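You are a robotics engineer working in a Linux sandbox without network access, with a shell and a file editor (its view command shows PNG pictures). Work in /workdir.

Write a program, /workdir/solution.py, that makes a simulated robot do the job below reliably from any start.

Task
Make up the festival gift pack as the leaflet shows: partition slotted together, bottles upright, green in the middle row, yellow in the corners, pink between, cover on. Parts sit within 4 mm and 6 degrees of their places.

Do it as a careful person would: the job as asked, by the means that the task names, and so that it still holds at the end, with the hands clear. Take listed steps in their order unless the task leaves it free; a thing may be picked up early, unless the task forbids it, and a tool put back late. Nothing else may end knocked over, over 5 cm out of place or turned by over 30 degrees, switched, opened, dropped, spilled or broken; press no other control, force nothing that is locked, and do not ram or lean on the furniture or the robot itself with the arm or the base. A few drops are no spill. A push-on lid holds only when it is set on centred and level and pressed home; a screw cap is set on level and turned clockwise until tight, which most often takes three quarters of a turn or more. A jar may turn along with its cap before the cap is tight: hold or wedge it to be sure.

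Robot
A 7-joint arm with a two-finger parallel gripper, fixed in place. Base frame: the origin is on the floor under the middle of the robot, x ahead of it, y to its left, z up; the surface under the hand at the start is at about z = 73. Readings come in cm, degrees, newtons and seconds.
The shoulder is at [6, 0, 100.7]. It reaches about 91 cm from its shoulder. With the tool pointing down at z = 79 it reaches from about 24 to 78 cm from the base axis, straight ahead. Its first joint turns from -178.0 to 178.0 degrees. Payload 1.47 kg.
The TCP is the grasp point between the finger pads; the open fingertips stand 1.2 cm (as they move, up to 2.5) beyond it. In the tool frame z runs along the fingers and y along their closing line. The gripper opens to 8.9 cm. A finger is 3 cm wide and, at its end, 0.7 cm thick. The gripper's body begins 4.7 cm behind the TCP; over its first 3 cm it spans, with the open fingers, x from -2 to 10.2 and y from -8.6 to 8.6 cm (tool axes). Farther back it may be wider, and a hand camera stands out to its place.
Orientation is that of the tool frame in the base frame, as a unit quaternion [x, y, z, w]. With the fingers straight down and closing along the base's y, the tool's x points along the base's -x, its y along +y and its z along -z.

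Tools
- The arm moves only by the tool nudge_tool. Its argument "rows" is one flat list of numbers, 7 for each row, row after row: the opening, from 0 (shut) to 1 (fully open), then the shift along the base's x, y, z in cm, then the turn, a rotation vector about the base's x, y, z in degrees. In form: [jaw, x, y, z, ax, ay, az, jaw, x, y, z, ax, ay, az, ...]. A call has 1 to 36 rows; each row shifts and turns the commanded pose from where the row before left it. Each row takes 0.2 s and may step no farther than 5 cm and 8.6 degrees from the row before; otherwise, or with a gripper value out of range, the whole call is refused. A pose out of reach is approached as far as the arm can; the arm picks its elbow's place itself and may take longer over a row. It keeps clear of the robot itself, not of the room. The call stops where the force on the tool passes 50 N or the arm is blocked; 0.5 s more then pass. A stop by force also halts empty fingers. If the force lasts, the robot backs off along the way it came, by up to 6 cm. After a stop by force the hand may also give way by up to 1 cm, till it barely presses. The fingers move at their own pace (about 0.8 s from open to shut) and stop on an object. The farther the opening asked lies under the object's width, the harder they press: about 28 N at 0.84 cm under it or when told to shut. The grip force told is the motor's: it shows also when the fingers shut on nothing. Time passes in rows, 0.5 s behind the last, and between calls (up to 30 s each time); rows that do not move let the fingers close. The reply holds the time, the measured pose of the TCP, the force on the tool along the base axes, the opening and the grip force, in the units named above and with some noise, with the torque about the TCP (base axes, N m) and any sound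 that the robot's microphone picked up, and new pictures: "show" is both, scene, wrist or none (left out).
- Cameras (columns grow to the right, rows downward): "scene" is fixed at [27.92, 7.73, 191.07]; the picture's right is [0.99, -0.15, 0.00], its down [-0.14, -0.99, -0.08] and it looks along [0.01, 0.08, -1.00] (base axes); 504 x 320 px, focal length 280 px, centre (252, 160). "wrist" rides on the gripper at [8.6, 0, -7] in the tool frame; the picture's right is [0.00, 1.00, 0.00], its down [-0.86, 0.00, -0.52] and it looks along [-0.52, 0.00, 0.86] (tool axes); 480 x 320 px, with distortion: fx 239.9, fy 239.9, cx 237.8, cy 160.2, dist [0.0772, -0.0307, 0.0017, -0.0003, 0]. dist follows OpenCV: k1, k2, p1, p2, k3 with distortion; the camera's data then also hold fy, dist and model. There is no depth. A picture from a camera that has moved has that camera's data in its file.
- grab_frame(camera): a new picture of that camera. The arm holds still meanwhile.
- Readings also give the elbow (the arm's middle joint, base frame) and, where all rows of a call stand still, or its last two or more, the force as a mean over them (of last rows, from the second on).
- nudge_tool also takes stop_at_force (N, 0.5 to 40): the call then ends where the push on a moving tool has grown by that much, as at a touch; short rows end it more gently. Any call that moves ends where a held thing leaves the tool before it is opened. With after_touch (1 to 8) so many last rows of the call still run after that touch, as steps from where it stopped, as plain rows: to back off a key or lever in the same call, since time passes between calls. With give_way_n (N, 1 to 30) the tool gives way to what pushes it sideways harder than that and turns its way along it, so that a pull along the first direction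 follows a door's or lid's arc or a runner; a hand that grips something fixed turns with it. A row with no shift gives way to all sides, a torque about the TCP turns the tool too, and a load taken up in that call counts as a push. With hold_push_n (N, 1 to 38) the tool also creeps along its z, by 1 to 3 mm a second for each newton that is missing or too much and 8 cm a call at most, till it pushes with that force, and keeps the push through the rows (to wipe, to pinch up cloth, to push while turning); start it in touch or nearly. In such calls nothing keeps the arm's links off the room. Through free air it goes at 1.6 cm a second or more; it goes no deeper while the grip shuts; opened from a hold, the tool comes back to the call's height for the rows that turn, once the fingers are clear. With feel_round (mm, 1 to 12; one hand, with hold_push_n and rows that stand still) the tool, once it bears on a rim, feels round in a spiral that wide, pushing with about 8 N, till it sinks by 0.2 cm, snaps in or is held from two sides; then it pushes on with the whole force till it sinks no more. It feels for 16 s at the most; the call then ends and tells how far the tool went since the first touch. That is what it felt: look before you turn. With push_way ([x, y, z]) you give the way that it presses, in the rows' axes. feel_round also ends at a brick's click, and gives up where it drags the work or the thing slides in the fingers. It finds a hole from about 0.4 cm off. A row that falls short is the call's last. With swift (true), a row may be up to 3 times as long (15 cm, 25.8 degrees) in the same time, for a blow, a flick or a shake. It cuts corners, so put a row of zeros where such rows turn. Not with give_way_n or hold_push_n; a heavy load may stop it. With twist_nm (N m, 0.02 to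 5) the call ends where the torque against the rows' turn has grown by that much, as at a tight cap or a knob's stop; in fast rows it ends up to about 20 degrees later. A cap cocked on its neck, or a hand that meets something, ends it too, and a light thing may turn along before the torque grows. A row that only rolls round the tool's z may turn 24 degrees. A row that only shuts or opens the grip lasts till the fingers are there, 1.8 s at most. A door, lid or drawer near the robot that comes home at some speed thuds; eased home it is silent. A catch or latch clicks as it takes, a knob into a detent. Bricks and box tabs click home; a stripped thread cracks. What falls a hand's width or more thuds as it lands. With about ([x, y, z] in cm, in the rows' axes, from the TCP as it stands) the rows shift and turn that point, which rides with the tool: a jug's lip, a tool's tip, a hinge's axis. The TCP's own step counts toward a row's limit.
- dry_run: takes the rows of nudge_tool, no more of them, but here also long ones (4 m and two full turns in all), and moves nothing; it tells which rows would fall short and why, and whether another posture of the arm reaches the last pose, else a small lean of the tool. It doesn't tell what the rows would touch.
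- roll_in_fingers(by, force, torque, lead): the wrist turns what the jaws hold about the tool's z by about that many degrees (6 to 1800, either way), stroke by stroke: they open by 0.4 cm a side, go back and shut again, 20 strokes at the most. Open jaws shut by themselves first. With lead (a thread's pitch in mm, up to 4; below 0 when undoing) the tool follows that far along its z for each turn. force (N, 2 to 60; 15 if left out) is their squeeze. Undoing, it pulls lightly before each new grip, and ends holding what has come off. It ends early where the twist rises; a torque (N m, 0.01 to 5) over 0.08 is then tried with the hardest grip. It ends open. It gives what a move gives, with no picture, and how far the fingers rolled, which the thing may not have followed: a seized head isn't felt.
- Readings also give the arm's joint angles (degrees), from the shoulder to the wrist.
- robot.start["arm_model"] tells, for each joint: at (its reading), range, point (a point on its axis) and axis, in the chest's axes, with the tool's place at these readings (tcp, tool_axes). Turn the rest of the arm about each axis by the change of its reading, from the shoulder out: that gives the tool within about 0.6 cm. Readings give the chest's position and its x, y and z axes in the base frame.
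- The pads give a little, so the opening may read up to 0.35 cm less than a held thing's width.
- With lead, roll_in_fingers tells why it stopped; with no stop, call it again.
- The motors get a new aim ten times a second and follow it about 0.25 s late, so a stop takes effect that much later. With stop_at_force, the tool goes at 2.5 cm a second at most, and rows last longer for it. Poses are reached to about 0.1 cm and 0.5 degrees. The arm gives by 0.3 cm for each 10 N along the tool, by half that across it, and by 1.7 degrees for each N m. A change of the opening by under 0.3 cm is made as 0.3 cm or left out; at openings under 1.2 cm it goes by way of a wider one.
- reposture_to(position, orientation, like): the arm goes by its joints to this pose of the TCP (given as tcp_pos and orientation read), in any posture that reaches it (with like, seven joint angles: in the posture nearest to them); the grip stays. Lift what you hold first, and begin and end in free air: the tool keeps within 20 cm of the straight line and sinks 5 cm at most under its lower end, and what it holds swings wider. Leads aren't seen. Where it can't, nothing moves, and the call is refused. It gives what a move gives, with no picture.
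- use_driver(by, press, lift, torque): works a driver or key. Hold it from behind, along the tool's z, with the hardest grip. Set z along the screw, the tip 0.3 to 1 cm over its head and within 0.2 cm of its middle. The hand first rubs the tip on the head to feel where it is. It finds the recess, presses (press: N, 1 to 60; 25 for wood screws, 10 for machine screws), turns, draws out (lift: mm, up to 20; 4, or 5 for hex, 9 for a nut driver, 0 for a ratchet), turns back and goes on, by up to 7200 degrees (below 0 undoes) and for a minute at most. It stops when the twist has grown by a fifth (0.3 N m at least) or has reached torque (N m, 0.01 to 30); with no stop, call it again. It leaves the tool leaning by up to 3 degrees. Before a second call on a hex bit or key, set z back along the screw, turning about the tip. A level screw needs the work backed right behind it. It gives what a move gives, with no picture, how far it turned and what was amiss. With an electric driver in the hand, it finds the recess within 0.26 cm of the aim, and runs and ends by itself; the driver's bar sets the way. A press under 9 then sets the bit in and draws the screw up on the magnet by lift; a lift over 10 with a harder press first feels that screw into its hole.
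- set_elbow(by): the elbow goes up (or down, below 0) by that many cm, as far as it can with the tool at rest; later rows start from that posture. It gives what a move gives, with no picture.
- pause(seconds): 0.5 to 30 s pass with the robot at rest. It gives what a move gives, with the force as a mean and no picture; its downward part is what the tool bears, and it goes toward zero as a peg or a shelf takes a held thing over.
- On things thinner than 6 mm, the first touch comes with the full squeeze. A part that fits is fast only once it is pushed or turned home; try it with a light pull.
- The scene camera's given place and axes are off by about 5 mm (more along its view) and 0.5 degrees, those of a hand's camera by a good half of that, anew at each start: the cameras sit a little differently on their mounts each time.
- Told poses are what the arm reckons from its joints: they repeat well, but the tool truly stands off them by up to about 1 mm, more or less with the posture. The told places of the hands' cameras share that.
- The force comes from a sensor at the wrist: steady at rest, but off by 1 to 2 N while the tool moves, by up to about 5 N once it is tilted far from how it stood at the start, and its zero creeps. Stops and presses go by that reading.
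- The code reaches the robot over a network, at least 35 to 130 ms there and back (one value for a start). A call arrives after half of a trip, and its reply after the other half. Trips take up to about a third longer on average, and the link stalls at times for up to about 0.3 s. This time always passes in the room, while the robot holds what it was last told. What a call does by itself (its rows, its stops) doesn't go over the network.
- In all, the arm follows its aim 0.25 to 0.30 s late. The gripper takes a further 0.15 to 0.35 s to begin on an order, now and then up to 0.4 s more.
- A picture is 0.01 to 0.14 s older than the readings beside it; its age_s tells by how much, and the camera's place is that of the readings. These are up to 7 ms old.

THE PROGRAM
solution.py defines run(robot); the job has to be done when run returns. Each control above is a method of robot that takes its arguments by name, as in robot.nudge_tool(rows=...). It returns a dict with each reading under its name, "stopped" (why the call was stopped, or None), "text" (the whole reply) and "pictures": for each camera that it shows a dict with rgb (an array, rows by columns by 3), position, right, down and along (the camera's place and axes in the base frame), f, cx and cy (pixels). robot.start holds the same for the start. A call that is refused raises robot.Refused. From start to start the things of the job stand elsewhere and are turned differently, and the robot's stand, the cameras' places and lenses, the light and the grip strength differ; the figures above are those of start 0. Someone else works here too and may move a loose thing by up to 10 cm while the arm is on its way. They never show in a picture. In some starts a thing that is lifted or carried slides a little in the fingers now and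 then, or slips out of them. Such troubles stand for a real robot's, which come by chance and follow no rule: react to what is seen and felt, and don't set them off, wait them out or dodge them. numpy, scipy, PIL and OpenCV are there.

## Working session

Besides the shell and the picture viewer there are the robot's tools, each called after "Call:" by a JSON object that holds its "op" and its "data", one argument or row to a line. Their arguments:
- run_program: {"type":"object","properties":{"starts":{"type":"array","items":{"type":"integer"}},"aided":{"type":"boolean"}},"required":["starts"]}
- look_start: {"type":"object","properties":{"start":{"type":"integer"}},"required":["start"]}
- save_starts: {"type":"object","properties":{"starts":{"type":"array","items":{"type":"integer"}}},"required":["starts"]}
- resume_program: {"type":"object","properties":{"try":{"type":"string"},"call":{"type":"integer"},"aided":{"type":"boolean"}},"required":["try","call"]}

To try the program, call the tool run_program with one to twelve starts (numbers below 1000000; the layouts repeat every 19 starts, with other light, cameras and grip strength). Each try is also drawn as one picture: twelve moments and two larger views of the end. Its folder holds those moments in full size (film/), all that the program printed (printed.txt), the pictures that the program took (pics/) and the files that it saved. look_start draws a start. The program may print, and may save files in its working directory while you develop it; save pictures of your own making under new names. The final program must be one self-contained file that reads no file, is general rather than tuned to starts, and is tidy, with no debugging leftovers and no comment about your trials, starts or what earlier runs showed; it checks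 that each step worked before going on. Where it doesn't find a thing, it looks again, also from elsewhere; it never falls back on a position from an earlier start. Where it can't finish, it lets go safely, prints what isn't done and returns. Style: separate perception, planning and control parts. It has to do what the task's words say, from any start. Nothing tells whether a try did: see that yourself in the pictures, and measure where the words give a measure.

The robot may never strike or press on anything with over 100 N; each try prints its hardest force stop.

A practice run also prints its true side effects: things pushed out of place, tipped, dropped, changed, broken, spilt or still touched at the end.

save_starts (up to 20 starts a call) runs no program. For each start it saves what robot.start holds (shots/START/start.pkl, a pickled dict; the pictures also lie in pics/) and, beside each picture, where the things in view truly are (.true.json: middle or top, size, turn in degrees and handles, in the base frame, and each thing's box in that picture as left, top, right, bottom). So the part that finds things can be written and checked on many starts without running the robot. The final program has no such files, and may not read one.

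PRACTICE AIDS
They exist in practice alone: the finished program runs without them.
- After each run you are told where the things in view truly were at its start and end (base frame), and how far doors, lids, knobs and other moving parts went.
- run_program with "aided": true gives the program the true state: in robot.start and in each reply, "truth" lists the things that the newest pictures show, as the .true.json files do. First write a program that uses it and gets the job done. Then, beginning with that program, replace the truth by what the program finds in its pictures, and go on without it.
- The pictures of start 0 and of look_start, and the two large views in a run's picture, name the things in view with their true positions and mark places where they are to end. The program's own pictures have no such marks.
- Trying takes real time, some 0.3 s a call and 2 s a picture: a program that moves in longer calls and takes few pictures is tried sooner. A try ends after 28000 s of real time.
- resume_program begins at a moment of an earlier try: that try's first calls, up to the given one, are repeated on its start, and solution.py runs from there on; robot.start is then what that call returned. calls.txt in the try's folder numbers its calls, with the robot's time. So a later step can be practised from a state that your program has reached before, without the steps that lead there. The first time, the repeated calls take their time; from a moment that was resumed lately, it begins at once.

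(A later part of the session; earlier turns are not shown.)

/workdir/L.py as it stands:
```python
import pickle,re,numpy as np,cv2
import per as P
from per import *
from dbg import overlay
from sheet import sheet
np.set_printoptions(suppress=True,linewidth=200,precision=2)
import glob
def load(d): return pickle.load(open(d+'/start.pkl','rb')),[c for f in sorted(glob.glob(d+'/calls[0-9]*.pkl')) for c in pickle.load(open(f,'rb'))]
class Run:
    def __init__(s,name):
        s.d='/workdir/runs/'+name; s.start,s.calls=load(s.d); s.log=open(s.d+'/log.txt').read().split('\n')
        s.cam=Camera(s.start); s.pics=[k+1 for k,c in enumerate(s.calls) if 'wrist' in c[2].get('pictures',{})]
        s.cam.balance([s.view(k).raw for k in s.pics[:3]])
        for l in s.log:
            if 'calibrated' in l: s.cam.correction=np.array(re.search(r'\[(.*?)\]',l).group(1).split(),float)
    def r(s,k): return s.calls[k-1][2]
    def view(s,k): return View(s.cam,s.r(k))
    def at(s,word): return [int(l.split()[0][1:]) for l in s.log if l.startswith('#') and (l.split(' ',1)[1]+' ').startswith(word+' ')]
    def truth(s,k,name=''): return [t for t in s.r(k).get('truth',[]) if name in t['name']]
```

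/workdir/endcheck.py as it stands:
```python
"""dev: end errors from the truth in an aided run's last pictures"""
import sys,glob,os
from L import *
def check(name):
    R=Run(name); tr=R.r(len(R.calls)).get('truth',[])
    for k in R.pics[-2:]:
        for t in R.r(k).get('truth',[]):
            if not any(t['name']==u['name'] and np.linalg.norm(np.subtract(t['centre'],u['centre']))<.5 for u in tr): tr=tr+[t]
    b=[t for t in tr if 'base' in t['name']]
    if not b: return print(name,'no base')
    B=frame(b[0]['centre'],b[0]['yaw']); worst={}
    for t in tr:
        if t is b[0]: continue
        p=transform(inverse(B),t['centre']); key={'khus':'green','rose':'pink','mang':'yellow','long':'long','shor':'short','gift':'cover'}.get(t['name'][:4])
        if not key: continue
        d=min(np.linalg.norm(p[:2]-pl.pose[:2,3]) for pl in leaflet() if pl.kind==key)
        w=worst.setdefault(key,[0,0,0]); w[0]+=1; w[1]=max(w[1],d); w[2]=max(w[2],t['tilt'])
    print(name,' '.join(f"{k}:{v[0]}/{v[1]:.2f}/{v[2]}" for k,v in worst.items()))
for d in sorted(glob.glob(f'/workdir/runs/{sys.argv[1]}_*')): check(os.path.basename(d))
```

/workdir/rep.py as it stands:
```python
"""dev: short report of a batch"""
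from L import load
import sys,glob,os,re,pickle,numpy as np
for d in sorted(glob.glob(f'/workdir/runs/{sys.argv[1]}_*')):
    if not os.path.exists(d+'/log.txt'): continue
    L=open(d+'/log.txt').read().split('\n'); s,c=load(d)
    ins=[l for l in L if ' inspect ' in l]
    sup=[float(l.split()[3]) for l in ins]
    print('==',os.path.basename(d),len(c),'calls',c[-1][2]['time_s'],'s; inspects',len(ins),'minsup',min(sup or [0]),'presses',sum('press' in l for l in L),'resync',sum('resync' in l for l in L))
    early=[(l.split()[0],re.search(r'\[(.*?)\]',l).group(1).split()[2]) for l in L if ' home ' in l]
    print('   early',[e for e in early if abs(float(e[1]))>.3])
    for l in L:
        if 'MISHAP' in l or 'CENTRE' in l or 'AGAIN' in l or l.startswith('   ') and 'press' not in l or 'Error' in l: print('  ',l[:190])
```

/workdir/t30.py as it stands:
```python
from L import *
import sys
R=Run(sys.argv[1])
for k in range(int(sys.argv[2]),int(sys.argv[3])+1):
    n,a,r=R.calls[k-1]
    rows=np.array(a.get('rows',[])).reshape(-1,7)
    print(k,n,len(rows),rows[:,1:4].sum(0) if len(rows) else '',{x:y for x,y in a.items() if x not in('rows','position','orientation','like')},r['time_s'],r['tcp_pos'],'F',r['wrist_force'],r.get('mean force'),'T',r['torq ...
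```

Call:
{"op": "run_program", "data": {
  "starts": [21,23,26,27,28,29,30,31,32,33,34,35],
  "aided": true
}}

```text
start 21: the program ran to its end; ended at 834 s after 336 calls; force stops 0; side effects: none; picture: runs/019_start21/film.png
truly, at the start (base frame, cm): gift pack base middle [45.7, -1.2, 76.0], turned -86.0 degrees; gift pack cover middle [53.4, 32.1, 79.5], turned -89.0 degrees; long partition strip middle [40.3, 32.0, 76.8], turned -89.0 degrees; long partition strip middle [42.6, 32.0, 76.8], turned -89.0 degrees; short partition strip middle [33.4, 31.9, 76.8], turned -89.0 degrees; short partition strip middle [35.7, 31.9, 76.8], turned -89.0 degrees; short partition strip middle [38.0, 31.9, 76.8], turned -89.0 degrees; mango sherbet bottle middle [33.8, -33.6, 80.0], turned 39.0 degrees; rose sherbet bottle middle [33.9, -43.0, 80.0], turned -175.0 degrees; rose sherbet bottle middle [42.9, -39.9, 80.0], turned 12.0 degrees; mango sherbet bottle middle [41.3, -32.1, 80.0], turned 21.0 degrees; khus sherbet bottle middle [32.2, -25.8, 80.0], turned -15.0 degrees; khus sherbet bottle middle [39.6, -24.2, 80.0], turned 30.0 degrees; khus sherbet bottle middle [47.1, -22.7, 80.0], turned 12.0 degrees; khus sherbet bottle middle [54.5, -21.1, 80.0], turned -6.0 degrees; mango sherbet bottle middle [48.7, -30.5, 80.0], turned 3.0 degrees
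truly, at the end (base frame, cm): gift pack base middle [45.8, -1.2, 76.0], turned -86.0 degrees; gift pack cover middle [45.7, -1.3, 83.7], turned -85.0 degrees; long partition strip middle [43.1, -1.5, 76.8], turned 94.0 degrees; short partition strip middle [46.2, -6.6, 76.8], turned -175.0 degrees; short partition strip middle [45.3, 4.0, 76.8], turned -175.0 degrees; mango sherbet bottle middle [41.1, -9.7, 80.0], turned 75.0 degrees; rose sherbet bottle middle [40.7, -4.4, 80.0], turned -124.0 degrees; rose sherbet bottle middle [51.1, -3.5, 80.0], turned 56.0 degrees; mango sherbet bottle middle [39.8, 6.1, 80.0], turned 74.0 degrees; khus sherbet bottle middle [46.4, -9.2, 80.0], turned 17.0 degrees; khus sherbet bottle middle [45.2, 6.6, 80.0], turned 75.0 degrees; khus sherbet bottle middle [45.6, 1.4, 80.0], turned 44.0 degrees; khus sherbet bottle middle [46.1, -3.9, 80.0], turned 11.0 degrees; mango sherbet bottle middle [50.4, 7.0, 80.0], turned 50.0 degrees; rose sherbet bottle middle [40.2, 1.0, 80.0], turned -147.0 degrees; rose sherbet bottle middle [50.9, 1.7, 80.0], turned 78.0 degrees
The gift pack is made up.

start 23: the program ran to its end; ended at 820 s after 317 calls; force stops 0; side effects: none; picture: runs/019_start23/film.png
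truly, at the start (base frame, cm): gift pack base middle [30.3, 38.8, 76.0], turned -145.0 degrees; gift pack cover middle [18.5, 64.2, 79.5], turned -47.0 degrees; long partition strip middle [8.8, 55.4, 76.8], turned -47.0 degrees; long partition strip middle [10.5, 56.9, 76.8], turned -47.0 degrees; short partition strip middle [3.8, 50.7, 76.8], turned -47.0 degrees; short partition strip middle [5.4, 52.2, 76.8], turned -47.0 degrees; short partition strip middle [7.1, 53.8, 76.8], turned -47.0 degrees; mango sherbet bottle middle [53.8, -0.3, 80.0], turned 82.0 degrees; rose sherbet bottle middle [60.3, -4.9, 80.0], turned 73.0 degrees; rose sherbet bottle middle [64.7, 1.4, 80.0], turned 55.0 degrees; mango sherbet bottle middle [58.1, 5.9, 80.0], turned 64.0 degrees; khus sherbet bottle middle [47.2, 4.2, 80.0], turned 28.0 degrees; khus sherbet bottle middle [51.5, 10.5, 80.0], turned 73.0 degrees; khus sherbet bottle middle [55.8, 16.7, 80.0], turned 55.0 degrees; khus sherbet bottle middle [60.2, 23.0, 80.0], turned 37.0 degrees; mango sherbet bottle middle [62.4, 12.2, 80.0], turned 46.0 degrees
truly, at the end (base frame, cm): gift pack base middle [30.3, 38.8, 76.0], turned -145.0 degrees; gift pack cover middle [30.2, 38.8, 83.7], turned -144.0 degrees; long partition strip middle [28.8, 41.0, 76.8], turned -145.0 degrees; long partition strip middle [31.9, 36.6, 76.8], turned -145.0 degrees; short partition strip middle [30.3, 38.8, 76.8], turned -55.0 degrees; short partition strip middle [34.6, 41.9, 76.8], turned -54.0 degrees; short partition strip middle [26.0, 35.7, 76.8], turned -55.0 degrees; mango sherbet bottle middle [39.8, 39.0, 80.0], turned 131.0 degrees; rose sherbet bottle middle [35.6, 35.8, 80.0], turned 130.0 degrees; rose sherbet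 bottle middle [31.1, 32.9, 80.0], turned 107.0 degrees; mango sherbet bottle middle [26.7, 29.8, 80.0], turned 112.0 degrees; khus sherbet bottle middle [36.7, 43.4, 80.0], turned 78.0 degrees; khus sherbet bottle middle [23.8, 34.2, 80.0], turned 124.0 degrees; khus sherbet bottle middle [28.2, 37.3, 80.0], turned 97.0 degrees; khus sherbet bottle middle [32.4, 40.3, 80.0], turned 71.0 degrees; mango sherbet bottle middle [20.7, 38.4, 80.0], turned 104.0 degrees
The gift pack is made up.

start 26: the program ran to its end; ended at 824 s after 324 calls; force stops 0; side effects: none; picture: runs/019_start26/film.png
truly, at the start (base frame, cm): gift pack base middle [40.9, 34.5, 76.0], turned -134.0 degrees; gift pack cover middle [28.0, 64.9, 79.5], turned -63.0 degrees; long partition strip middle [16.3, 58.9, 76.8], turned -63.0 degrees; long partition strip middle [18.4, 60.0, 76.8], turned -63.0 degrees; short partition strip middle [10.2, 55.8, 76.8], turned -63.0 degrees; short partition strip middle [12.3, 56.8, 76.8], turned -63.0 degrees; short partition strip middle [14.3, 57.9, 76.8], turned -63.0 degrees; mango sherbet bottle middle [57.6, 4.7, 80.0], turned -44.0 degrees; rose sherbet bottle middle [63.5, 0.8, 80.0], turned 59.0 degrees; rose sherbet bottle middle [69.3, 5.8, 80.0], turned 41.0 degrees; mango sherbet bottle middle [64.0, 11.9, 80.0], turned 50.0 degrees; khus sherbet bottle middle [53.0, 12.9, 80.0], turned 14.0 degrees; khus sherbet bottle middle [58.7, 17.9, 80.0], turned 59.0 degrees; khus sherbet bottle middle [64.5, 22.9, 80.0], turned 41.0 degrees; khus sherbet bottle middle [70.2, 27.9, 80.0], turned 23.0 degrees; mango sherbet bottle middle [69.7, 16.9, 80.0], turned 32.0 degrees
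truly, at the end (base frame, cm): gift pack base middle [40.8, 34.5, 76.0], turned -133.0 degrees; gift pack cover middle [40.8, 34.5, 83.7], turned -133.0 degrees; long partition strip middle [38.9, 36.4, 76.8], turned -134.0 degrees; long partition strip middle [42.8, 32.7, 76.8], turned -134.0 degrees; short partition strip middle [40.8, 34.5, 76.8], turned 136.0 degrees; short partition strip middle [44.5, 38.4, 76.8], turned 136.0 degrees; short partition strip middle [37.2, 30.7, 76.8], turned 137.0 degrees; mango sherbet bottle middle [39.3, 25.0, 80.0], turned -11.0 degrees; rose sherbet bottle middle [38.9, 40.1, 80.0], turned 109.0 degrees; rose sherbet bottle middle [35.0, 36.1, 80.0], turned 86.0 degrees; mango sherbet bottle middle [31.3, 32.3, 80.0], turned 90.0 degrees; khus sherbet bottle middle [42.6, 36.4, 80.0], turned 44.0 degrees; khus sherbet bottle middle [38.9, 32.6, 80.0], turned 86.0 degrees; khus sherbet bottle middle [35.3, 28.7, 80.0], turned 64.0 degrees; khus sherbet bottle middle [46.3, 40.3, 80.0], turned 44.0 degrees; mango sherbet bottle middle [42.5, 43.9, 80.0], turned 67.0 degrees
The gift pack is made up.

start 27: the program ran to its end; ended at 801 s after 320 calls; force stops 0; side effects: none; picture: runs/019_start27/film.png
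truly, at the start (base frame, cm): gift pack base middle [56.9, 15.6, 76.0], turned -16.0 degrees; gift pack cover middle [61.3, 47.9, 79.5], turned 79.0 degrees; long partition strip middle [47.6, 46.3, 76.8], turned -102.0 degrees; long partition strip middle [49.9, 45.8, 76.8], turned -102.0 degrees; short partition strip middle [40.9, 47.7, 76.8], turned -102.0 degrees; short partition strip middle [43.1, 47.2, 76.8], turned -102.0 degrees; short partition strip middle [45.4, 46.7, 76.8], turned -102.0 degrees; mango sherbet bottle middle [41.8, -11.6, 80.0], turned 20.0 degrees; rose sherbet bottle middle [40.9, -19.6, 80.0], turned 11.0 degrees; rose sherbet bottle middle [48.5, -20.5, 80.0], turned -7.0 degrees; mango sherbet bottle middle [49.4, -12.5, 80.0], turned 2.0 degrees; khus sherbet bottle middle [42.8, -3.7, 80.0], turned -34.0 degrees; khus sherbet bottle middle [50.3, -4.6, 80.0], turned 11.0 degrees; khus sherbet bottle middle [57.9, -5.4, 80.0], turned -7.0 degrees; khus sherbet bottle middle [65.4, -6.3, 80.0], turned -25.0 degrees; mango sherbet bottle middle [56.9, -13.4, 80.0], turned -16.0 degrees
truly, at the end (base frame, cm): gift pack base middle [56.9, 15.5, 76.0], turned -16.0 degrees; gift pack cover middle [56.9, 15.5, 83.7], turned -16.0 degrees; long partition strip middle [56.2, 12.9, 76.8], turned 164.0 degrees; short partition strip middle [62.0, 14.0, 76.8], turned -106.0 degrees; short partition strip middle [51.9, 16.9, 76.8], turned -106.0 degrees; mango sherbet bottle middle [63.0, 8.2, 80.0], turned 46.0 degrees; rose sherbet bottle middle [58.0, 9.7, 80.0], turned 51.0 degrees; rose sherbet bottle middle [60.8, 19.9, 80.0], turned 38.0 degrees; mango sherbet bottle middle [66.0, 18.3, 80.0], turned 35.0 degrees; khus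 sherbet bottle middle [64.5, 13.3, 80.0], turned -15.0 degrees; khus sherbet bottle middle [59.5, 14.9, 80.0], turned 32.0 degrees; khus sherbet bottle middle [54.3, 16.3, 80.0], turned 18.0 degrees; khus sherbet bottle middle [49.2, 17.7, 80.0], turned 4.0 degrees; mango sherbet bottle middle [50.7, 22.7, 80.0], turned 27.0 degrees; rose sherbet bottle middle [55.8, 21.4, 80.0], turned 21.0 degrees; rose sherbet bottle middle [52.8, 11.2, 80.0], turned 55.0 degrees
The gift pack is made up.

start 28: the program ran to its end; ended at 854 s after 346 calls; force stops 0; side effects: none; picture: runs/019_start28/film.png
truly, at the start (base frame, cm): gift pack base middle [28.6, 41.9, 76.0], turned -51.0 degrees; gift pack cover middle [16.9, 72.5, 79.5], turned -42.0 degrees; long partition strip middle [8.1, 62.8, 76.8], turned -42.0 degrees; long partition strip middle [9.7, 64.5, 76.8], turned -42.0 degrees; short partition strip middle [3.5, 57.7, 76.8], turned -42.0 degrees; short partition strip middle [5.0, 59.4, 76.8], turned -42.0 degrees; short partition strip middle [6.6, 61.1, 76.8], turned -42.0 degrees; mango sherbet bottle middle [44.5, 17.3, 80.0], turned 74.0 degrees; rose sherbet bottle middle [49.9, 9.5, 80.0], turned 9.0 degrees; rose sherbet bottle middle [55.5, 17.3, 80.0], turned 47.0 degrees; mango sherbet bottle middle [49.7, 22.8, 80.0], turned 56.0 degrees; khus sherbet bottle middle [38.7, 22.8, 80.0], turned 20.0 degrees; khus sherbet bottle middle [43.9, 28.3, 80.0], turned 65.0 degrees; khus sherbet bottle middle [49.1, 33.8, 80.0], turned 47.0 degrees; khus sherbet bottle middle [54.3, 39.4, 80.0], turned 29.0 degrees; mango sherbet bottle middle [54.9, 28.3, 80.0], turned 38.0 degrees
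truly, at the end (base frame, cm): gift pack base middle [28.5, 42.0, 76.0], turned -51.0 degrees; gift pack cover middle [28.5, 41.9, 83.7], turned -51.0 degrees; long partition strip middle [26.6, 40.3, 76.8], turned -51.0 degrees; short partition strip middle [28.6, 42.0, 76.8], turned -139.0 degrees; short partition strip middle [31.9, 37.9, 76.8], turned -140.0 degrees; short partition strip middle [25.2, 46.1, 76.8], turned -139.0 degrees; mango sherbet bottle middle [37.7, 39.0, 80.0], turned 101.0 degrees; rose sherbet bottle middle [22.7, 40.5, 80.0], turned 67.0 degrees; rose sherbet bottle middle [31.0, 47.2, 80.0], turned 90.0 degrees; mango sherbet bottle middle [27.7, 51.4, 80.0], turned 95.0 degrees; khus sherbet bottle middle [30.3, 39.8, 80.0], turned 45.0 degrees; khus sherbet bottle middle [26.8, 43.9, 80.0], turned 93.0 degrees; khus sherbet bottle middle [23.5, 48.0, 80.0], turned 79.0 degrees; khus sherbet bottle middle [33.5, 35.7, 80.0], turned 42.0 degrees; mango sherbet bottle middle [19.5, 44.8, 80.0], turned 82.0 degrees; rose sherbet bottle middle [34.4, 43.1, 80.0], turned 64.0 degrees
The gift pack is made up.

start 29: the program ran to its end; ended at 819 s after 318 calls; force stops 0; side effects: none; picture: runs/019_start29/film.png
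truly, at the start (base frame, cm): gift pack base middle [32.2, 34.4, 76.0], turned -51.0 degrees; gift pack cover middle [15.1, 64.0, 79.5], turned -42.0 degrees; long partition strip middle [6.4, 54.2, 76.8], turned -42.0 degrees; long partition strip middle [7.9, 55.9, 76.8], turned -42.0 degrees; short partition strip middle [1.8, 49.1, 76.8], turned -42.0 degrees; short partition strip middle [3.3, 50.8, 76.8], turned -42.0 degrees; short partition strip middle [4.8, 52.5, 76.8], turned -42.0 degrees; mango sherbet bottle middle [44.7, 3.4, 80.0], turned 157.0 degrees; rose sherbet bottle middle [51.3, -0.2, 80.0], turned 65.0 degrees; rose sherbet bottle middle [56.5, 5.3, 80.0], turned 47.0 degrees; mango sherbet bottle middle [50.6, 10.8, 80.0], turned 56.0 degrees; khus sherbet bottle middle [38.3, 10.7, 80.0], turned 43.0 degrees; khus sherbet bottle middle [44.8, 16.3, 80.0], turned 65.0 degrees; khus sherbet bottle middle [50.0, 21.8, 80.0], turned 47.0 degrees; khus sherbet bottle middle [55.2, 27.3, 80.0], turned 29.0 degrees; mango sherbet bottle middle [55.8, 16.3, 80.0], turned 38.0 degrees
truly, at the end (base frame, cm): gift pack base middle [32.2, 34.4, 76.0], turned -51.0 degrees; gift pack cover middle [32.2, 34.3, 83.7], turned -51.0 degrees; long partition strip middle [30.2, 32.8, 76.8], turned -51.0 degrees; short partition strip middle [35.6, 30.3, 76.8], turned -141.0 degrees; short partition strip middle [28.9, 38.6, 76.8], turned -141.0 degrees; mango sherbet bottle middle [33.1, 24.8, 80.0], turned -165.0 degrees; rose sherbet bottle middle [29.8, 29.0, 80.0], turned 116.0 degrees; rose sherbet bottle middle [38.0, 35.6, 80.0], turned 91.0 degrees; mango sherbet bottle middle [41.3, 31.4, 80.0], turned 84.0 degrees; khus sherbet bottle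 middle [37.2, 28.2, 80.0], turned 68.0 degrees; khus sherbet bottle middle [33.8, 32.3, 80.0], turned 91.0 degrees; khus sherbet bottle middle [30.6, 36.5, 80.0], turned 78.0 degrees; khus sherbet bottle middle [27.3, 40.6, 80.0], turned 63.0 degrees; mango sherbet bottle middle [31.4, 43.9, 80.0], turned 81.0 degrees; rose sherbet bottle middle [34.8, 39.7, 80.0], turned 73.0 degrees; rose sherbet bottle middle [26.5, 33.1, 80.0], turned 118.0 degrees
The gift pack is made up.

start 30: the program ran to its end; ended at 816 s after 317 calls; force stops 0; side effects: none; picture: runs/019_start30/film.png
truly, at the start (base frame, cm): gift pack base middle [34.8, 30.1, 76.0], turned 4.0 degrees; gift pack cover middle [22.2, 59.7, 79.5], turned -43.0 degrees; long partition strip middle [13.2, 50.1, 76.8], turned -43.0 degrees; long partition strip middle [14.8, 51.8, 76.8], turned -43.0 degrees; short partition strip middle [8.5, 45.1, 76.8], turned -43.0 degrees; short partition strip middle [10.1, 46.8, 76.8], turned -43.0 degrees; short partition strip middle [11.7, 48.5, 76.8], turned -43.0 degrees; mango sherbet bottle middle [55.1, -2.1, 80.0], turned -60.0 degrees; rose sherbet bottle middle [64.1, -8.8, 80.0], turned 49.0 degrees; rose sherbet bottle middle [68.3, -2.2, 80.0], turned 46.0 degrees; mango sherbet bottle middle [62.6, 3.4, 80.0], turned 55.0 degrees; khus sherbet bottle middle [50.1, 3.1, 80.0], turned 121.0 degrees; khus sherbet bottle middle [56.9, 9.0, 80.0], turned 64.0 degrees; khus sherbet bottle middle [62.2, 14.4, 80.0], turned 46.0 degrees; khus sherbet bottle middle [67.5, 19.8, 80.0], turned 28.0 degrees; mango sherbet bottle middle [67.9, 8.8, 80.0], turned 37.0 degrees
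truly, at the end (base frame, cm): gift pack base middle [34.8, 30.1, 76.0], turned 4.0 degrees; gift pack cover middle [34.7, 30.0, 83.7], turned 4.0 degrees; long partition strip middle [35.1, 27.5, 76.8], turned -176.0 degrees; short partition strip middle [40.1, 30.5, 76.8], turned -85.0 degrees; short partition strip middle [29.6, 29.7, 76.8], turned -86.0 degrees; mango sherbet bottle middle [26.5, 34.8, 80.0], turned 2.0 degrees; rose sherbet bottle middle [32.5, 24.6, 80.0], turned 100.0 degrees; rose sherbet bottle middle [31.7, 35.2, 80.0], turned 101.0 degrees; mango sherbet bottle middle [42.3, 36.0, 80.0], turned 96.0 degrees; khus sherbet bottle middle [37.5, 30.3, 80.0], turned 161.0 degrees; khus sherbet bottle middle [32.2, 29.9, 80.0], turned 103.0 degrees; khus sherbet bottle middle [26.8, 29.5, 80.0], turned 86.0 degrees; khus sherbet bottle middle [42.7, 30.7, 80.0], turned 50.0 degrees; mango sherbet bottle middle [27.3, 24.2, 80.0], turned 78.0 degrees; rose sherbet bottle middle [37.0, 35.5, 80.0], turned 74.0 degrees; rose sherbet bottle middle [37.8, 25.1, 80.0], turned 104.0 degrees
The gift pack is made up.

start 31: the program ran to its end; ended at 877 s after 354 calls; force stops 0; side effects: none; picture: runs/019_start31/film.png
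truly, at the start (base frame, cm): gift pack base middle [35.6, 47.2, 76.0], turned -163.0 degrees; gift pack cover middle [21.2, 74.5, 79.5], turned -50.0 degrees; long partition strip middle [11.2, 66.1, 76.8], turned -50.0 degrees; long partition strip middle [13.0, 67.5, 76.8], turned -50.0 degrees; short partition strip middle [5.9, 61.6, 76.8], turned -50.0 degrees; short partition strip middle [7.7, 63.1, 76.8], turned -50.0 degrees; short partition strip middle [9.4, 64.6, 76.8], turned -50.0 degrees; mango sherbet bottle middle [45.9, 17.7, 80.0], turned 81.0 degrees; rose sherbet bottle middle [52.4, 10.6, 80.0], turned -129.0 degrees; rose sherbet bottle middle [58.4, 17.2, 80.0], turned 38.0 degrees; mango sherbet bottle middle [53.5, 23.5, 80.0], turned 47.0 degrees; khus sherbet bottle middle [42.6, 25.1, 80.0], turned 11.0 degrees; khus sherbet bottle middle [48.6, 29.8, 80.0], turned 56.0 degrees; khus sherbet bottle middle [54.6, 34.5, 80.0], turned 38.0 degrees; khus sherbet bottle middle [60.6, 39.1, 80.0], turned 20.0 degrees; mango sherbet bottle middle [59.5, 28.2, 80.0], turned 29.0 degrees
truly, at the end (base frame, cm): gift pack base middle [35.6, 47.2, 76.0], turned -163.0 degrees; gift pack cover middle [35.6, 47.2, 83.7], turned 17.0 degrees; long partition strip middle [34.8, 49.7, 76.8], turned -163.0 degrees; long partition strip middle [36.4, 44.7, 76.8], turned -163.0 degrees; short partition strip middle [35.6, 47.3, 76.8], turned -72.0 degrees; short partition strip middle [40.7, 48.8, 76.8], turned -72.0 degrees; short partition strip middle [30.5, 45.7, 76.8], turned -73.0 degrees; mango sherbet bottle middle [29.5, 39.9, 80.0], turned 117.0 degrees; rose sherbet bottle middle [34.5, 41.4, 80.0], turned -84.0 degrees; rose sherbet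 bottle middle [31.6, 51.6, 80.0], turned 84.0 degrees; mango sherbet bottle middle [26.3, 50.0, 80.0], turned 89.0 degrees; khus sherbet bottle middle [27.8, 45.0, 80.0], turned 40.0 degrees; khus sherbet bottle middle [33.0, 46.5, 80.0], turned 81.0 degrees; khus sherbet bottle middle [38.1, 48.0, 80.0], turned 59.0 degrees; khus sherbet bottle middle [43.2, 49.6, 80.0], turned 38.0 degrees; mango sherbet bottle middle [41.7, 54.6, 80.0], turned 58.0 degrees
The gift pack is made up.

start 32: the program ran to its end; ended at 815 s after 321 calls; force stops 0; side effects: none; picture: runs/019_start32/film.png
truly, at the start (base frame, cm): gift pack base middle [36.4, 49.8, 76.0], turned 93.0 degrees; gift pack cover middle [18.8, 75.1, 79.5], turned -46.0 degrees; long partition strip middle [9.3, 66.0, 76.8], turned -46.0 degrees; long partition strip middle [11.0, 67.6, 76.8], turned -46.0 degrees; short partition strip middle [4.3, 61.2, 76.8], turned -46.0 degrees; short partition strip middle [6.0, 62.8, 76.8], turned -46.0 degrees; short partition strip middle [7.7, 64.4, 76.8], turned -46.0 degrees; mango sherbet bottle middle [50.1, 19.8, 80.0], turned 72.0 degrees; rose sherbet bottle middle [55.7, 14.2, 80.0], turned 63.0 degrees; rose sherbet bottle middle [61.1, 19.6, 80.0], turned 45.0 degrees; mango sherbet bottle middle [55.4, 25.2, 80.0], turned 54.0 degrees; khus sherbet bottle middle [44.4, 25.5, 80.0], turned 18.0 degrees; khus sherbet bottle middle [49.7, 30.9, 80.0], turned 63.0 degrees; khus sherbet bottle middle [55.1, 36.2, 80.0], turned 45.0 degrees; khus sherbet bottle middle [58.9, 42.6, 80.0], turned -69.0 degrees; mango sherbet bottle middle [60.8, 30.6, 80.0], turned 36.0 degrees
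truly, at the end (base frame, cm): gift pack base middle [36.4, 49.8, 76.0], turned 93.0 degrees; gift pack cover middle [36.5, 49.7, 83.7], turned -87.0 degrees; long partition strip middle [33.8, 49.7, 76.8], turned -87.0 degrees; short partition strip middle [36.7, 44.6, 76.8], turned -177.0 degrees; short partition strip middle [36.1, 55.1, 76.8], turned -177.0 degrees; mango sherbet bottle middle [31.6, 41.6, 80.0], turned 106.0 degrees; rose sherbet bottle middle [31.0, 52.1, 80.0], turned 111.0 degrees; rose sherbet bottle middle [41.9, 47.4, 80.0], turned 79.0 degrees; mango sherbet bottle middle [42.1, 42.0, 80.0], turned 76.0 degrees; khus sherbet bottle middle [36.8, 41.9, 80.0], turned 38.0 degrees; khus sherbet bottle middle [36.6, 47.2, 80.0], turned 85.0 degrees; khus sherbet bottle middle [36.3, 52.3, 80.0], turned 69.0 degrees; khus sherbet bottle middle [36.0, 57.6, 80.0], turned -46.0 degrees; mango sherbet bottle middle [41.3, 57.9, 80.0], turned 66.0 degrees; rose sherbet bottle middle [41.6, 52.8, 80.0], turned 61.0 degrees; rose sherbet bottle middle [31.3, 46.9, 80.0], turned 108.0 degrees
The gift pack is made up.

start 33: the program ran to its end; ended at 208 s after 106 calls; force stops 0; side effects: none; picture: runs/019_start33/film.png
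truly, at the start (base frame, cm): gift pack base middle [39.4, 47.6, 76.0], turned 153.0 degrees; gift pack cover middle [16.1, 77.6, 79.5], turned -48.0 degrees; long partition strip middle [6.4, 68.8, 76.8], turned -48.0 degrees; long partition strip middle [8.1, 70.3, 76.8], turned -48.0 degrees; short partition strip middle [1.3, 64.1, 76.8], turned -48.0 degrees; short partition strip middle [3.0, 65.7, 76.8], turned -48.0 degrees; short partition strip middle [4.7, 67.2, 76.8], turned -48.0 degrees; mango sherbet bottle middle [49.8, 14.3, 80.0], turned 70.0 degrees; rose sherbet bottle middle [56.0, 9.8, 80.0], turned -131.0 degrees; rose sherbet bottle middle [60.9, 13.7, 80.0], turned 43.0 degrees; mango sherbet bottle middle [55.4, 19.5, 80.0], turned 52.0 degrees; khus sherbet bottle middle [44.3, 20.1, 80.0], turned 16.0 degrees; khus sherbet bottle middle [49.9, 25.3, 80.0], turned 61.0 degrees; khus sherbet bottle middle [55.4, 30.5, 80.0], turned 43.0 degrees; khus sherbet bottle middle [60.9, 35.8, 80.0], turned 25.0 degrees; mango sherbet bottle middle [60.9, 24.7, 80.0], turned 34.0 degrees
truly, at the end (base frame, cm): gift pack base middle [39.4, 47.6, 76.0], turned 153.0 degrees; gift pack cover middle [16.1, 77.6, 79.5], turned -48.0 degrees; long partition strip middle [6.5, 68.9, 76.8], turned -48.0 degrees; long partition strip middle [8.3, 70.2, 76.8], turned -48.0 degrees; short partition strip middle [1.3, 64.1, 76.8], turned -48.0 degrees; short partition strip middle [3.0, 65.7, 76.8], turned -48.0 degrees; short partition strip middle [4.7, 67.2, 76.8], turned -48.0 degrees; mango sherbet bottle middle [49.8, 14.3, 80.0], turned 70.0 degrees; rose sherbet bottle middle [56.0, 9.8, 80.0], turned -131.0 degrees; rose sherbet bottle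 middle [60.9, 13.7, 80.0], turned 43.0 degrees; mango sherbet bottle middle [55.4, 19.5, 80.0], turned 52.0 degrees; khus sherbet bottle middle [44.3, 20.1, 80.0], turned 16.0 degrees; khus sherbet bottle middle [49.9, 25.3, 80.0], turned 61.0 degrees; khus sherbet bottle middle [55.4, 30.5, 80.0], turned 43.0 degrees; khus sherbet bottle middle [60.9, 35.8, 80.0], turned 25.0 degrees; mango sherbet bottle middle [60.9, 24.7, 80.0], turned 34.0 degrees
long strip: the part slipped out of the fingers
long strip: the fingers met something on their way down
long strip: the fingers met something on their way down
long strip: the fingers met something on their way down
long strip: the fingers met something on their way down
long strip: the fingers met something on their way down
Stopped: the long strip could not be put in its place.
Not put in place: long strip, long strip, short strip, short strip, short strip, green bottle, green bottle, green bottle, green bottle, pink bottle, pink bottle, pink bottle, pink bottle, yellow bottle, yellow bottle, yellow bottle, yellow bottle, cover

start 34: the program ran to its end; ended at 833 s after 325 calls; force stops 0; side effects: none; picture: runs/019_start34/film.png
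truly, at the start (base frame, cm): gift pack base middle [52.4, 14.2, 76.0], turned -25.0 degrees; gift pack cover middle [58.7, 45.8, 79.5], turned -93.0 degrees; long partition strip middle [45.7, 46.5, 76.8], turned -93.0 degrees; long partition strip middle [48.0, 46.4, 76.8], turned -93.0 degrees; short partition strip middle [38.8, 46.8, 76.8], turned -93.0 degrees; short partition strip middle [41.1, 46.7, 76.8], turned -93.0 degrees; short partition strip middle [43.4, 46.6, 76.8], turned -93.0 degrees; mango sherbet bottle middle [36.1, -20.7, 80.0], turned 24.0 degrees; rose sherbet bottle middle [35.7, -28.7, 80.0], turned 15.0 degrees; rose sherbet bottle middle [43.3, -29.0, 80.0], turned -3.0 degrees; mango sherbet bottle middle [43.7, -21.0, 80.0], turned 6.0 degrees; khus sherbet bottle middle [36.4, -12.7, 80.0], turned -30.0 degrees; khus sherbet bottle middle [44.0, -13.0, 80.0], turned 15.0 degrees; khus sherbet bottle middle [51.6, -13.4, 80.0], turned -3.0 degrees; khus sherbet bottle middle [59.2, -13.7, 80.0], turned -21.0 degrees; mango sherbet bottle middle [51.2, -21.3, 80.0], turned -12.0 degrees
truly, at the end (base frame, cm): gift pack base middle [52.4, 14.3, 76.0], turned -24.0 degrees; gift pack cover middle [52.4, 14.4, 83.7], turned 156.0 degrees; long partition strip middle [51.2, 11.9, 76.8], turned 156.0 degrees; short partition strip middle [57.2, 12.0, 76.8], turned -114.0 degrees; short partition strip middle [47.5, 16.5, 76.8], turned -114.0 degrees; mango sherbet bottle middle [57.4, 6.2, 80.0], turned 64.0 degrees; rose sherbet bottle middle [52.6, 8.4, 80.0], turned 70.0 degrees; rose sherbet bottle middle [57.0, 18.1, 80.0], turned 55.0 degrees; mango sherbet bottle middle [61.9, 15.8, 80.0], turned 51.0 degrees; khus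 sherbet bottle middle [59.6, 11.0, 80.0], turned 5.0 degrees; khus sherbet bottle middle [54.8, 13.2, 80.0], turned 50.0 degrees; khus sherbet bottle middle [50.0, 15.4, 80.0], turned 34.0 degrees; khus sherbet bottle middle [45.1, 17.6, 80.0], turned 19.0 degrees; mango sherbet bottle middle [47.2, 22.4, 80.0], turned 42.0 degrees; rose sherbet bottle middle [52.1, 20.3, 80.0], turned 37.0 degrees; rose sherbet bottle middle [47.8, 10.6, 80.0], turned 68.0 degrees
The gift pack is made up.

start 35: the program ran to its end; ended at 810 s after 320 calls; force stops 0; side effects: none; picture: runs/019_start35/film.png
truly, at the start (base frame, cm): gift pack base middle [41.6, 45.8, 76.0], turned -127.0 degrees; gift pack cover middle [25.9, 74.5, 79.5], turned -48.0 degrees; long partition strip middle [16.1, 65.8, 76.8], turned -48.0 degrees; long partition strip middle [17.8, 67.3, 76.8], turned -48.0 degrees; short partition strip middle [10.9, 61.2, 76.8], turned -48.0 degrees; short partition strip middle [12.7, 62.7, 76.8], turned -48.0 degrees; short partition strip middle [14.4, 64.2, 76.8], turned -48.0 degrees; mango sherbet bottle middle [53.6, 21.4, 80.0], turned 58.0 degrees; rose sherbet bottle middle [57.6, 13.1, 80.0], turned -70.0 degrees; rose sherbet bottle middle [64.3, 18.5, 80.0], turned 31.0 degrees; mango sherbet bottle middle [60.1, 25.3, 80.0], turned 40.0 degrees; khus sherbet bottle middle [49.5, 28.2, 80.0], turned 4.0 degrees; khus sherbet bottle middle [55.9, 32.2, 80.0], turned 49.0 degrees; khus sherbet bottle middle [62.4, 36.1, 80.0], turned 31.0 degrees; khus sherbet bottle middle [68.9, 40.1, 80.0], turned 13.0 degrees; mango sherbet bottle middle [66.6, 29.3, 80.0], turned 22.0 degrees
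truly, at the end (base frame, cm): gift pack base middle [41.6, 45.8, 76.0], turned -127.0 degrees; gift pack cover middle [41.5, 45.8, 83.7], turned -127.0 degrees; long partition strip middle [43.6, 44.2, 76.8], turned -127.0 degrees; short partition strip middle [41.5, 45.8, 76.8], turned 142.0 degrees; short partition strip middle [44.8, 50.0, 76.8], turned 142.0 degrees; short partition strip middle [38.3, 41.6, 76.8], turned 142.0 degrees; mango sherbet bottle middle [32.5, 42.7, 80.0], turned 93.0 degrees; rose sherbet bottle middle [39.0, 51.1, 80.0], turned -26.0 degrees; rose sherbet bottle middle [35.7, 46.8, 80.0], turned 71.0 degrees; mango sherbet bottle middle [42.2, 55.3, 80.0], turned 72.0 degrees; khus sherbet bottle middle [40.0, 43.7, 80.0], turned 24.0 degrees; khus sherbet bottle middle [43.2, 48.0, 80.0], turned 69.0 degrees; khus sherbet bottle middle [36.7, 39.5, 80.0], turned 49.0 degrees; khus sherbet bottle middle [46.3, 52.0, 80.0], turned 32.0 degrees; mango sherbet bottle middle [40.9, 36.3, 80.0], turned 42.0 degrees; rose sherbet bottle middle [44.2, 40.5, 80.0], turned 40.0 degrees
The gift pack is made up.
```

```bash
cd /workdir && python rep.py 019 | cut -c1-200; python endcheck.py 019; sed -n 1,40p runs/019_start33/log.txt | cut -c1-220; python t30.py 019_start33 18 42 | cut -c1-230
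```

```text
== 019_start21 335 calls 833.7 s; inspects 6 minsup 1.0 presses 0 resync 1
   early [('#49', '0.39'), ('#85', '0.87')]
      REFUSED reposture_to it found no way there; nothing moved
   #311 CENTRE [ 0.04 -0.26  0.  ]
== 019_start23 317 calls 819.5 s; inspects 6 minsup 0.99 presses 0 resync 1
   early []
== 019_start26 324 calls 824.4 s; inspects 6 minsup 0.99 presses 5 resync 2
   early []
== 019_start27 320 calls 801.0 s; inspects 6 minsup 0.99 presses 1 resync 1
   early []
== 019_start28 346 calls 853.9 s; inspects 6 minsup 0.99 presses 2 resync 1
   early []
   #229 CENTRE [-0.49  0.02  0.02]
   #290 CENTRE [ 0.21 -0.25  0.05]
== 019_start29 318 calls 818.8 s; inspects 6 minsup 0.99 presses 0 resync 1
   early []
== 019_start30 317 calls 816.2 s; inspects 6 minsup 0.99 presses 0 resync 0
   early []
== 019_start31 354 calls 876.6 s; inspects 6 minsup 0.98 presses 0 resync 1
   early []
   #167 AGAIN
   #172 AGAIN
   #236 CENTRE [-0.39 -0.08  0.08]
   #281 CENTRE [-0.47  0.25  0.16]
== 019_start32 321 calls 815.1 s; inspects 6 minsup 0.99 presses 0 resync 1
   early []
== 019_start33 106 calls 207.9 s; inspects 12 minsup 0.08 presses 0 resync 0
   early []
      #22 t=57.9 [6.65, 68.46, 87.65] gap 0.0 stop=stopped in row 7: the held thing left the tool; the commande []
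   #22 MISHAP the part slipped out of the fingers
   #37 MISHAP the fingers met something on their way down
   #52 MISHAP the fingers met something on their way down
   #67 MISHAP the fingers met something on their way down
   #82 MISHAP the fingers met something on their way down
   #97 MISHAP the fingers met something on their way down
== 019_start34 325 calls 833.2 s; inspects 6 minsup 0.99 presses 0 resync 2
   early []
   #137 AGAIN
== 019_start35 320 calls 809.8 s; inspects 6 minsup 0.99 presses 0 resync 0
   early []
019_start21 cover:1/0.14/0 long:2/0.13/0 short:3/0.16/0 yellow:3/0.31/0 pink:2/0.19/0 green:4/0.14/0
019_start23 cover:1/0.10/0 long:2/0.09/0 short:3/0.07/0 yellow:3/0.19/0 pink:2/0.20/0 green:4/0.12/0
019_start26 cover:1/0.00/0 long:2/0.10/0 short:3/0.09/1 yellow:3/0.20/0 pink:2/0.18/0 green:4/0.10/0
019_start27 cover:1/0.00/0 long:2/0.08/0 short:3/0.11/1 yellow:3/0.10/0 pink:2/0.11/0 green:4/0.14/0
019_start28 cover:1/0.10/0 long:2/0.16/0 short:3/0.10/0 yellow:3/0.18/0 pink:2/0.22/0 green:4/0.19/0
019_start29 cover:1/0.10/0 long:2/0.09/0 short:3/0.10/0 yellow:3/0.16/0 pink:2/0.08/0 green:4/0.11/0
019_start30 cover:1/0.14/0 long:2/0.12/0 short:3/0.09/0 yellow:3/0.08/0 pink:2/0.09/0 green:4/0.08/0
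019_start31 cover:1/0.00/0 long:2/0.04/0 short:3/0.10/0 yellow:3/0.16/0 pink:2/0.14/0 green:4/0.23/0
019_start32 cover:1/0.14/0 long:2/0.08/0 short:3/0.10/0 yellow:3/0.14/0 pink:2/0.08/0 green:4/0.15/0
019_start33 cover:1/37.99/0 long:2/39.01/4 short:3/36.23/0 yellow:3/25.62/0 pink:2/35.96/0 green:4/23.99/0
019_start34 cover:1/0.10/0 long:2/0.12/0 short:3/0.15/2 yellow:3/0.14/0 pink:2/0.07/0 green:4/0.09/0
019_start35 cover:1/0.10/0 long:2/0.12/0 short:3/0.12/0 yellow:3/0.15/0 pink:2/0.10/0 green:4/0.17/0
#15 calibrated [ 0.08 -0.08 -0.71  0.02 -0.06  0.07] [[39.34 47.56 79.04] yaw -27.1 tilt 0.0 sup 0.93 n 1614 sd [0.   0.   0.01 0.   0.   0.02]]
#17 strips (<[ 8.15 70.16 79.84] yaw -47.6 tilt 0.0> <[ 6.41 68.66 79.84] yaw -47.6 tilt 0.0>)
#18 strip [[ 6.41 68.66 79.84] yaw -47.9 tilt 0.0 sup 0.80 n 99 sd [0.02 0.01 0.   0.   0.   0.05]]
#19 strip hover 8 [[ 6.43 68.67 79.84] yaw -47.9 tilt 0.0 sup 0.78 n 69 sd [0. 0. 0. 0. 0. 0.]]
#21 gripped 0.29 [0.2  0.03 0.74]
   #22 t=57.9 [6.65, 68.46, 87.65] gap 0.0 stop=stopped in row 7: the held thing left the tool; the commande []
#22 MISHAP the part slipped out of the fingers
#26 base [[39.34 47.55 79.04] yaw -27.1 tilt 0.0 sup 0.85 n 433 sd [0.01 0.   0.   0.   0.   0.03]]
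#26 inspect long 0.10 [ 0.   -0.09  0.51] 0.13
#30 base [[39.35 47.55 79.04] yaw -27.1 tilt 0.0 sup 1.00 n 477 sd [0.01 0.   0.   0.   0.   0.04]]
#30 inspect long 0.09 [ 0.   -0.05  0.14] 0.44
#33 strips (<[ 8.15 70.16 79.84] yaw -47.6 tilt 0.0> <[ 6.8  69.12 79.84] yaw -47.6 tilt 0.0>)
#34 strip [[ 6.66 69.12 79.84] yaw -48.0 tilt 0.0 sup 0.52 n 92 sd [0.01 0.01 0.   0.   0.   0.06]]
#35 strip hover 8 [[ 6.66 69.11 79.84] yaw -48.0 tilt 0.0 sup 0.80 n 65 sd [0.   0.01 0.   0.   0.   0.  ]]
#37 MISHAP the fingers met something on their way down
#41 base [[39.34 47.55 79.04] yaw -27.1 tilt 0.0 sup 0.85 n 434 sd [0.01 0.   0.   0.   0.   0.03]]
#41 inspect long 0.10 [ 0.   -0.08  0.51] 0.17
#45 base [[39.35 47.54 79.04] yaw -27.1 tilt 0.0 sup 0.99 n 476 sd [0.01 0.   0.   0.   0.   0.04]]
#45 inspect long 0.09 [ 0.   -0.03  0.14] 0.41
#48 strips (<[ 8.08 70.24 79.84] yaw -47.6 tilt 0.0> <[ 6.8  69.12 79.84] yaw -47.6 tilt 0.0>)
#49 strip [[ 6.67 69.11 79.84] yaw -48.0 tilt 0.0 sup 0.52 n 92 sd [0.02 0.01 0.   0.   0.   0.06]]
#50 strip hover 8 [[ 6.67 69.1  79.84] yaw -48.0 tilt 0.0 sup 0.75 n 61 sd [0. 0. 0. 0. 0. 0.]]
#52 MISHAP the fingers met something on their way down
#56 base [[39.33 47.56 79.04] yaw -27.1 tilt 0.0 sup 0.81 n 429 sd [0.01 0.   0.   0.   0.   0.04]]
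#56 inspect long 0.09 [ 0.   -0.06  0.5 ] 0.13
#60 base [[39.34 47.53 79.04] yaw -27.1 tilt 0.0 sup 0.99 n 476 sd [0.01 0.01 0.   0.   0.   0.04]]
#60 inspect long 0.10 [-0.   -0.05  0.1 ] 0.15
#63 strips (<[ 8.15 70.16 79.84] yaw -47.6 tilt 0.0> <[ 6.78 68.84 79.84] yaw -47.6 tilt 0.0>)
#64 strip [[ 6.67 68.97 79.84] yaw -47.9 tilt 0.0 sup 0.76 n 98 sd [0.02 0.01 0.   0.   0.   0.05]]
#65 strip hover 8 [[ 6.68 68.98 79.84] yaw -47.9 tilt 0.0 sup 0.85 n 81 sd [0. 0. 0. 0. 0. 0.]]
#67 MISHAP the fingers met something on their way down
#71 base [[39.33 47.56 79.04] yaw -27.1 tilt 0.0 sup 0.85 n 433 sd [0.01 0.   0.   0.   0.   0.04]]
#71 inspect long 0.08 [ 0.   -0.07  0.5 ] 0.19
#75 base [[39.35 47.54 79.04] yaw -27.1 tilt 0.0 sup 0.99 n 475 sd [0.01 0.   0.   0.   0.   0.04]]
#75 inspect long 0.09 [-0.   -0.05  0.16] 0.02
#78 strips (<[ 8.15 70.16 79.84] yaw -47.6 tilt 0.0> <[ 6.78 68.84 79.84] yaw -47.6 tilt 0.0>)
#79 strip [[ 6.7  68.97 79.84] yaw -47.9 tilt 0.0 sup 0.72 n 97 sd [0.01 0.01 0.   0.   0.   0.05]]
#80 strip hover 8 [[ 6.7  68.97 79.84] yaw -47.9 tilt 0.0 sup 0.86 n 78 sd [0. 0. 0. 0. 0. 0.]]
#82 MISHAP the fingers met something on their way down
#86 base [[39.34 47.56 79.04] yaw -27.1 tilt 0.0 sup 0.86 n 434 sd [0.01 0.   0.   0.   0.   0.03]]
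18 nudge_tool 4 [ 0.96  2.54 -3.  ] {'show': 'wrist'} 49.5 [8.66, 66.11, 89.9] F [0.2, 0.7, 0.6] [0.15, 0.96, 0.63] T [-0.13, 0.03, 0.06] gap 8.87 0.1 
19 nudge_tool 7 [-2.04  2.29 -6.12] {'show': 'wrist'} 51.6 [6.65, 68.42, 83.78] F [-0.1, -0.1, 0.4] [0.21, -0.04, 0.28] T [0.0, -0.01, 0.01] gap 0.87 0.1 
20 nudge_tool 9 [ 0.01  0.01 -3.2 ] {'stop_at_force': 5.0} 54.0 [6.61, 68.45, 80.45] F [0.1, -0.2, 0.4] None T [0.01, 0.01, 0.01] gap 0.87 0.1 
21 nudge_tool 6 [0. 0. 0.] {} 56.2 [6.61, 68.43, 80.55] F [-0.1, 0.2, 1.5] [0.18, -0.1, 1.0] T [-0.1, -0.09, 0.01] gap 0.29 17.8 
22 nudge_tool 12 [ 0.   0.  14.2] {} 57.9 [6.65, 68.46, 87.65] F [0.3, 0.0, 0.6] None T [-0.02, 0.04, 0.02] gap 0.0 17.0 stopped in row 7: the held thing left the tool; the commanded pose is now the measured one
23 nudge_tool 6 [ 0.    0.   10.39] {} 59.9 [6.63, 68.46, 98.08] F [0.3, 0.1, 0.8] None T [-0.03, 0.05, 0.02] gap 0.0 17.1 
24 reposture_to 0  {} 62.1 [38.68, 48.34, 98.05] F [0.6, -0.1, 0.8] None T [-0.1, 0.06, 0.08] gap 0.0 16.7 
25 nudge_tool 4 [-0.    0.   -5.15] {'show': 'wrist'} 63.5 [38.68, 48.34, 92.85] F [0.5, -0.1, 0.5] [0.62, -0.32, 0.44] T [-0.09, 0.04, 0.07] gap 8.87 0.0 
26 nudge_tool 6 [-4.62 -8.86  0.  ] {'show': 'wrist'} 65.3 [34.12, 39.49, 92.85] F [0.6, 0.0, 0.4] [0.65, -0.26, 0.59] T [-0.09, 0.04, 0.07] gap 8.87 0.0 
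27 nudge_tool 5 [0.   0.   5.15] {} 67.0 [34.1, 39.5, 98.03] F [0.7, -0.2, 0.5] None T [-0.07, 0.06, 0.09] gap 8.87 0.1 
28 reposture_to 0  {} 68.4 [42.99, 46.3, 98.07] F [0.6, -0.4, 0.5] None T [-0.04, 0.04, 0.08] gap 8.87 0.1 
29 nudge_tool 3 [ 0.    0.   -1.16] {'show': 'wrist'} 69.6 [42.96, 46.29, 96.89] F [0.7, -0.5, 0.2] [0.6, -0.59, 0.33] T [-0.02, 0.04, 0.1] gap 8.87 0.1 
30 nudge_tool 8 [-12.93  -4.58   0.  ] {'show': 'wrist'} 71.8 [30.02, 41.76, 96.88] F [0.5, -0.4, 0.6] [0.74, -0.43, 0.68] T [-0.05, 0.03, 0.09] gap 8.87 0.1 
31 nudge_tool 2 [0.   0.   1.16] {} 72.9 [30.0, 41.66, 98.08] F [0.4, -0.5, 0.5] None T [-0.04, 0.03, 0.09] gap 8.87 0.1 
32 reposture_to 0  {} 75.1 [7.67, 63.68, 98.06] F [0.4, 0.3, 0.4] None T [-0.08, 0.08, 0.06] gap 8.87 0.0 
33 nudge_tool 4 [-0.    0.   -5.15] {'show': 'wrist'} 76.5 [7.77, 63.56, 92.91] F [0.4, 0.5, 0.7] [0.35, 0.59, 0.5] T [-0.13, 0.04, 0.07] gap 8.87 0.0 
34 nudge_tool 4 [ 1.34  3.   -3.  ] {'show': 'wrist'} 78.2 [9.13, 66.57, 89.83] F [0.3, 0.4, 0.3] [0.52, 0.71, 0.57] T [-0.09, 0.06, 0.05] gap 8.87 0.1 
35 nudge_tool 7 [-2.18  2.28 -6.12] {'show': 'wrist'} 80.2 [6.93, 68.85, 83.71] F [0.5, -0.1, 0.3] [0.37, -0.1, 0.1] T [0.0, 0.07, 0.02] gap 0.99 0.0 
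36 nudge_tool 9 [-0.  -0.  -3.2] {'stop_at_force': 5.0} 82.7 [6.92, 68.95, 81.31] F [0.1, 0.0, 0.7] None T [0.02, 0.04, 0.02] gap 0.99 0.0 stopped in row 9: the force on the tool changed by as much as was asked; the commanded pose
37 nudge_tool 2 [-0.03 -0.09 -0.74] {'stop_at_force': 5.0} 83.9 [6.9, 68.9, 81.29] F [0.2, -0.2, 1.1] None T [0.04, 0.04, 0.02] gap 0.99 0.0 stopped in row 2: the force on the tool changed by as much as was asked; the commanded po
38 nudge_tool 9 [ 0.    0.   16.75] {} 86.3 [6.86, 68.8, 98.09] F [0.4, 0.0, -0.1] None T [-0.01, 0.06, 0.02] gap 0.99 0.0 
39 reposture_to 0  {} 88.6 [38.7, 48.35, 98.02] F [0.7, -0.2, 0.6] None T [-0.09, 0.07, 0.09] gap 0.99 0.1 
40 nudge_tool 4 [-0.    0.   -5.15] {'show': 'wrist'} 90.0 [38.69, 48.35, 92.89] F [0.9, -0.4, 0.3] [0.97, -0.07, 0.25] T [-0.03, 0.08, 0.12] gap 8.87 0.0 
41 nudge_tool 6 [-4.62 -8.86  0.  ] {'show': 'wrist'} 91.8 [34.08, 39.49, 92.88] F [0.8, -0.1, 0.7] [0.76, -0.49, 0.65] T [-0.1, 0.08, 0.09] gap 8.87 0.1 
42 nudge_tool 5 [0.   0.   5.15] {} 93.5 [34.07, 39.52, 98.04] F [0.6, -0.6, 0.1] None T [0.0, 0.04, 0.1] gap 8.87 0.1 
```

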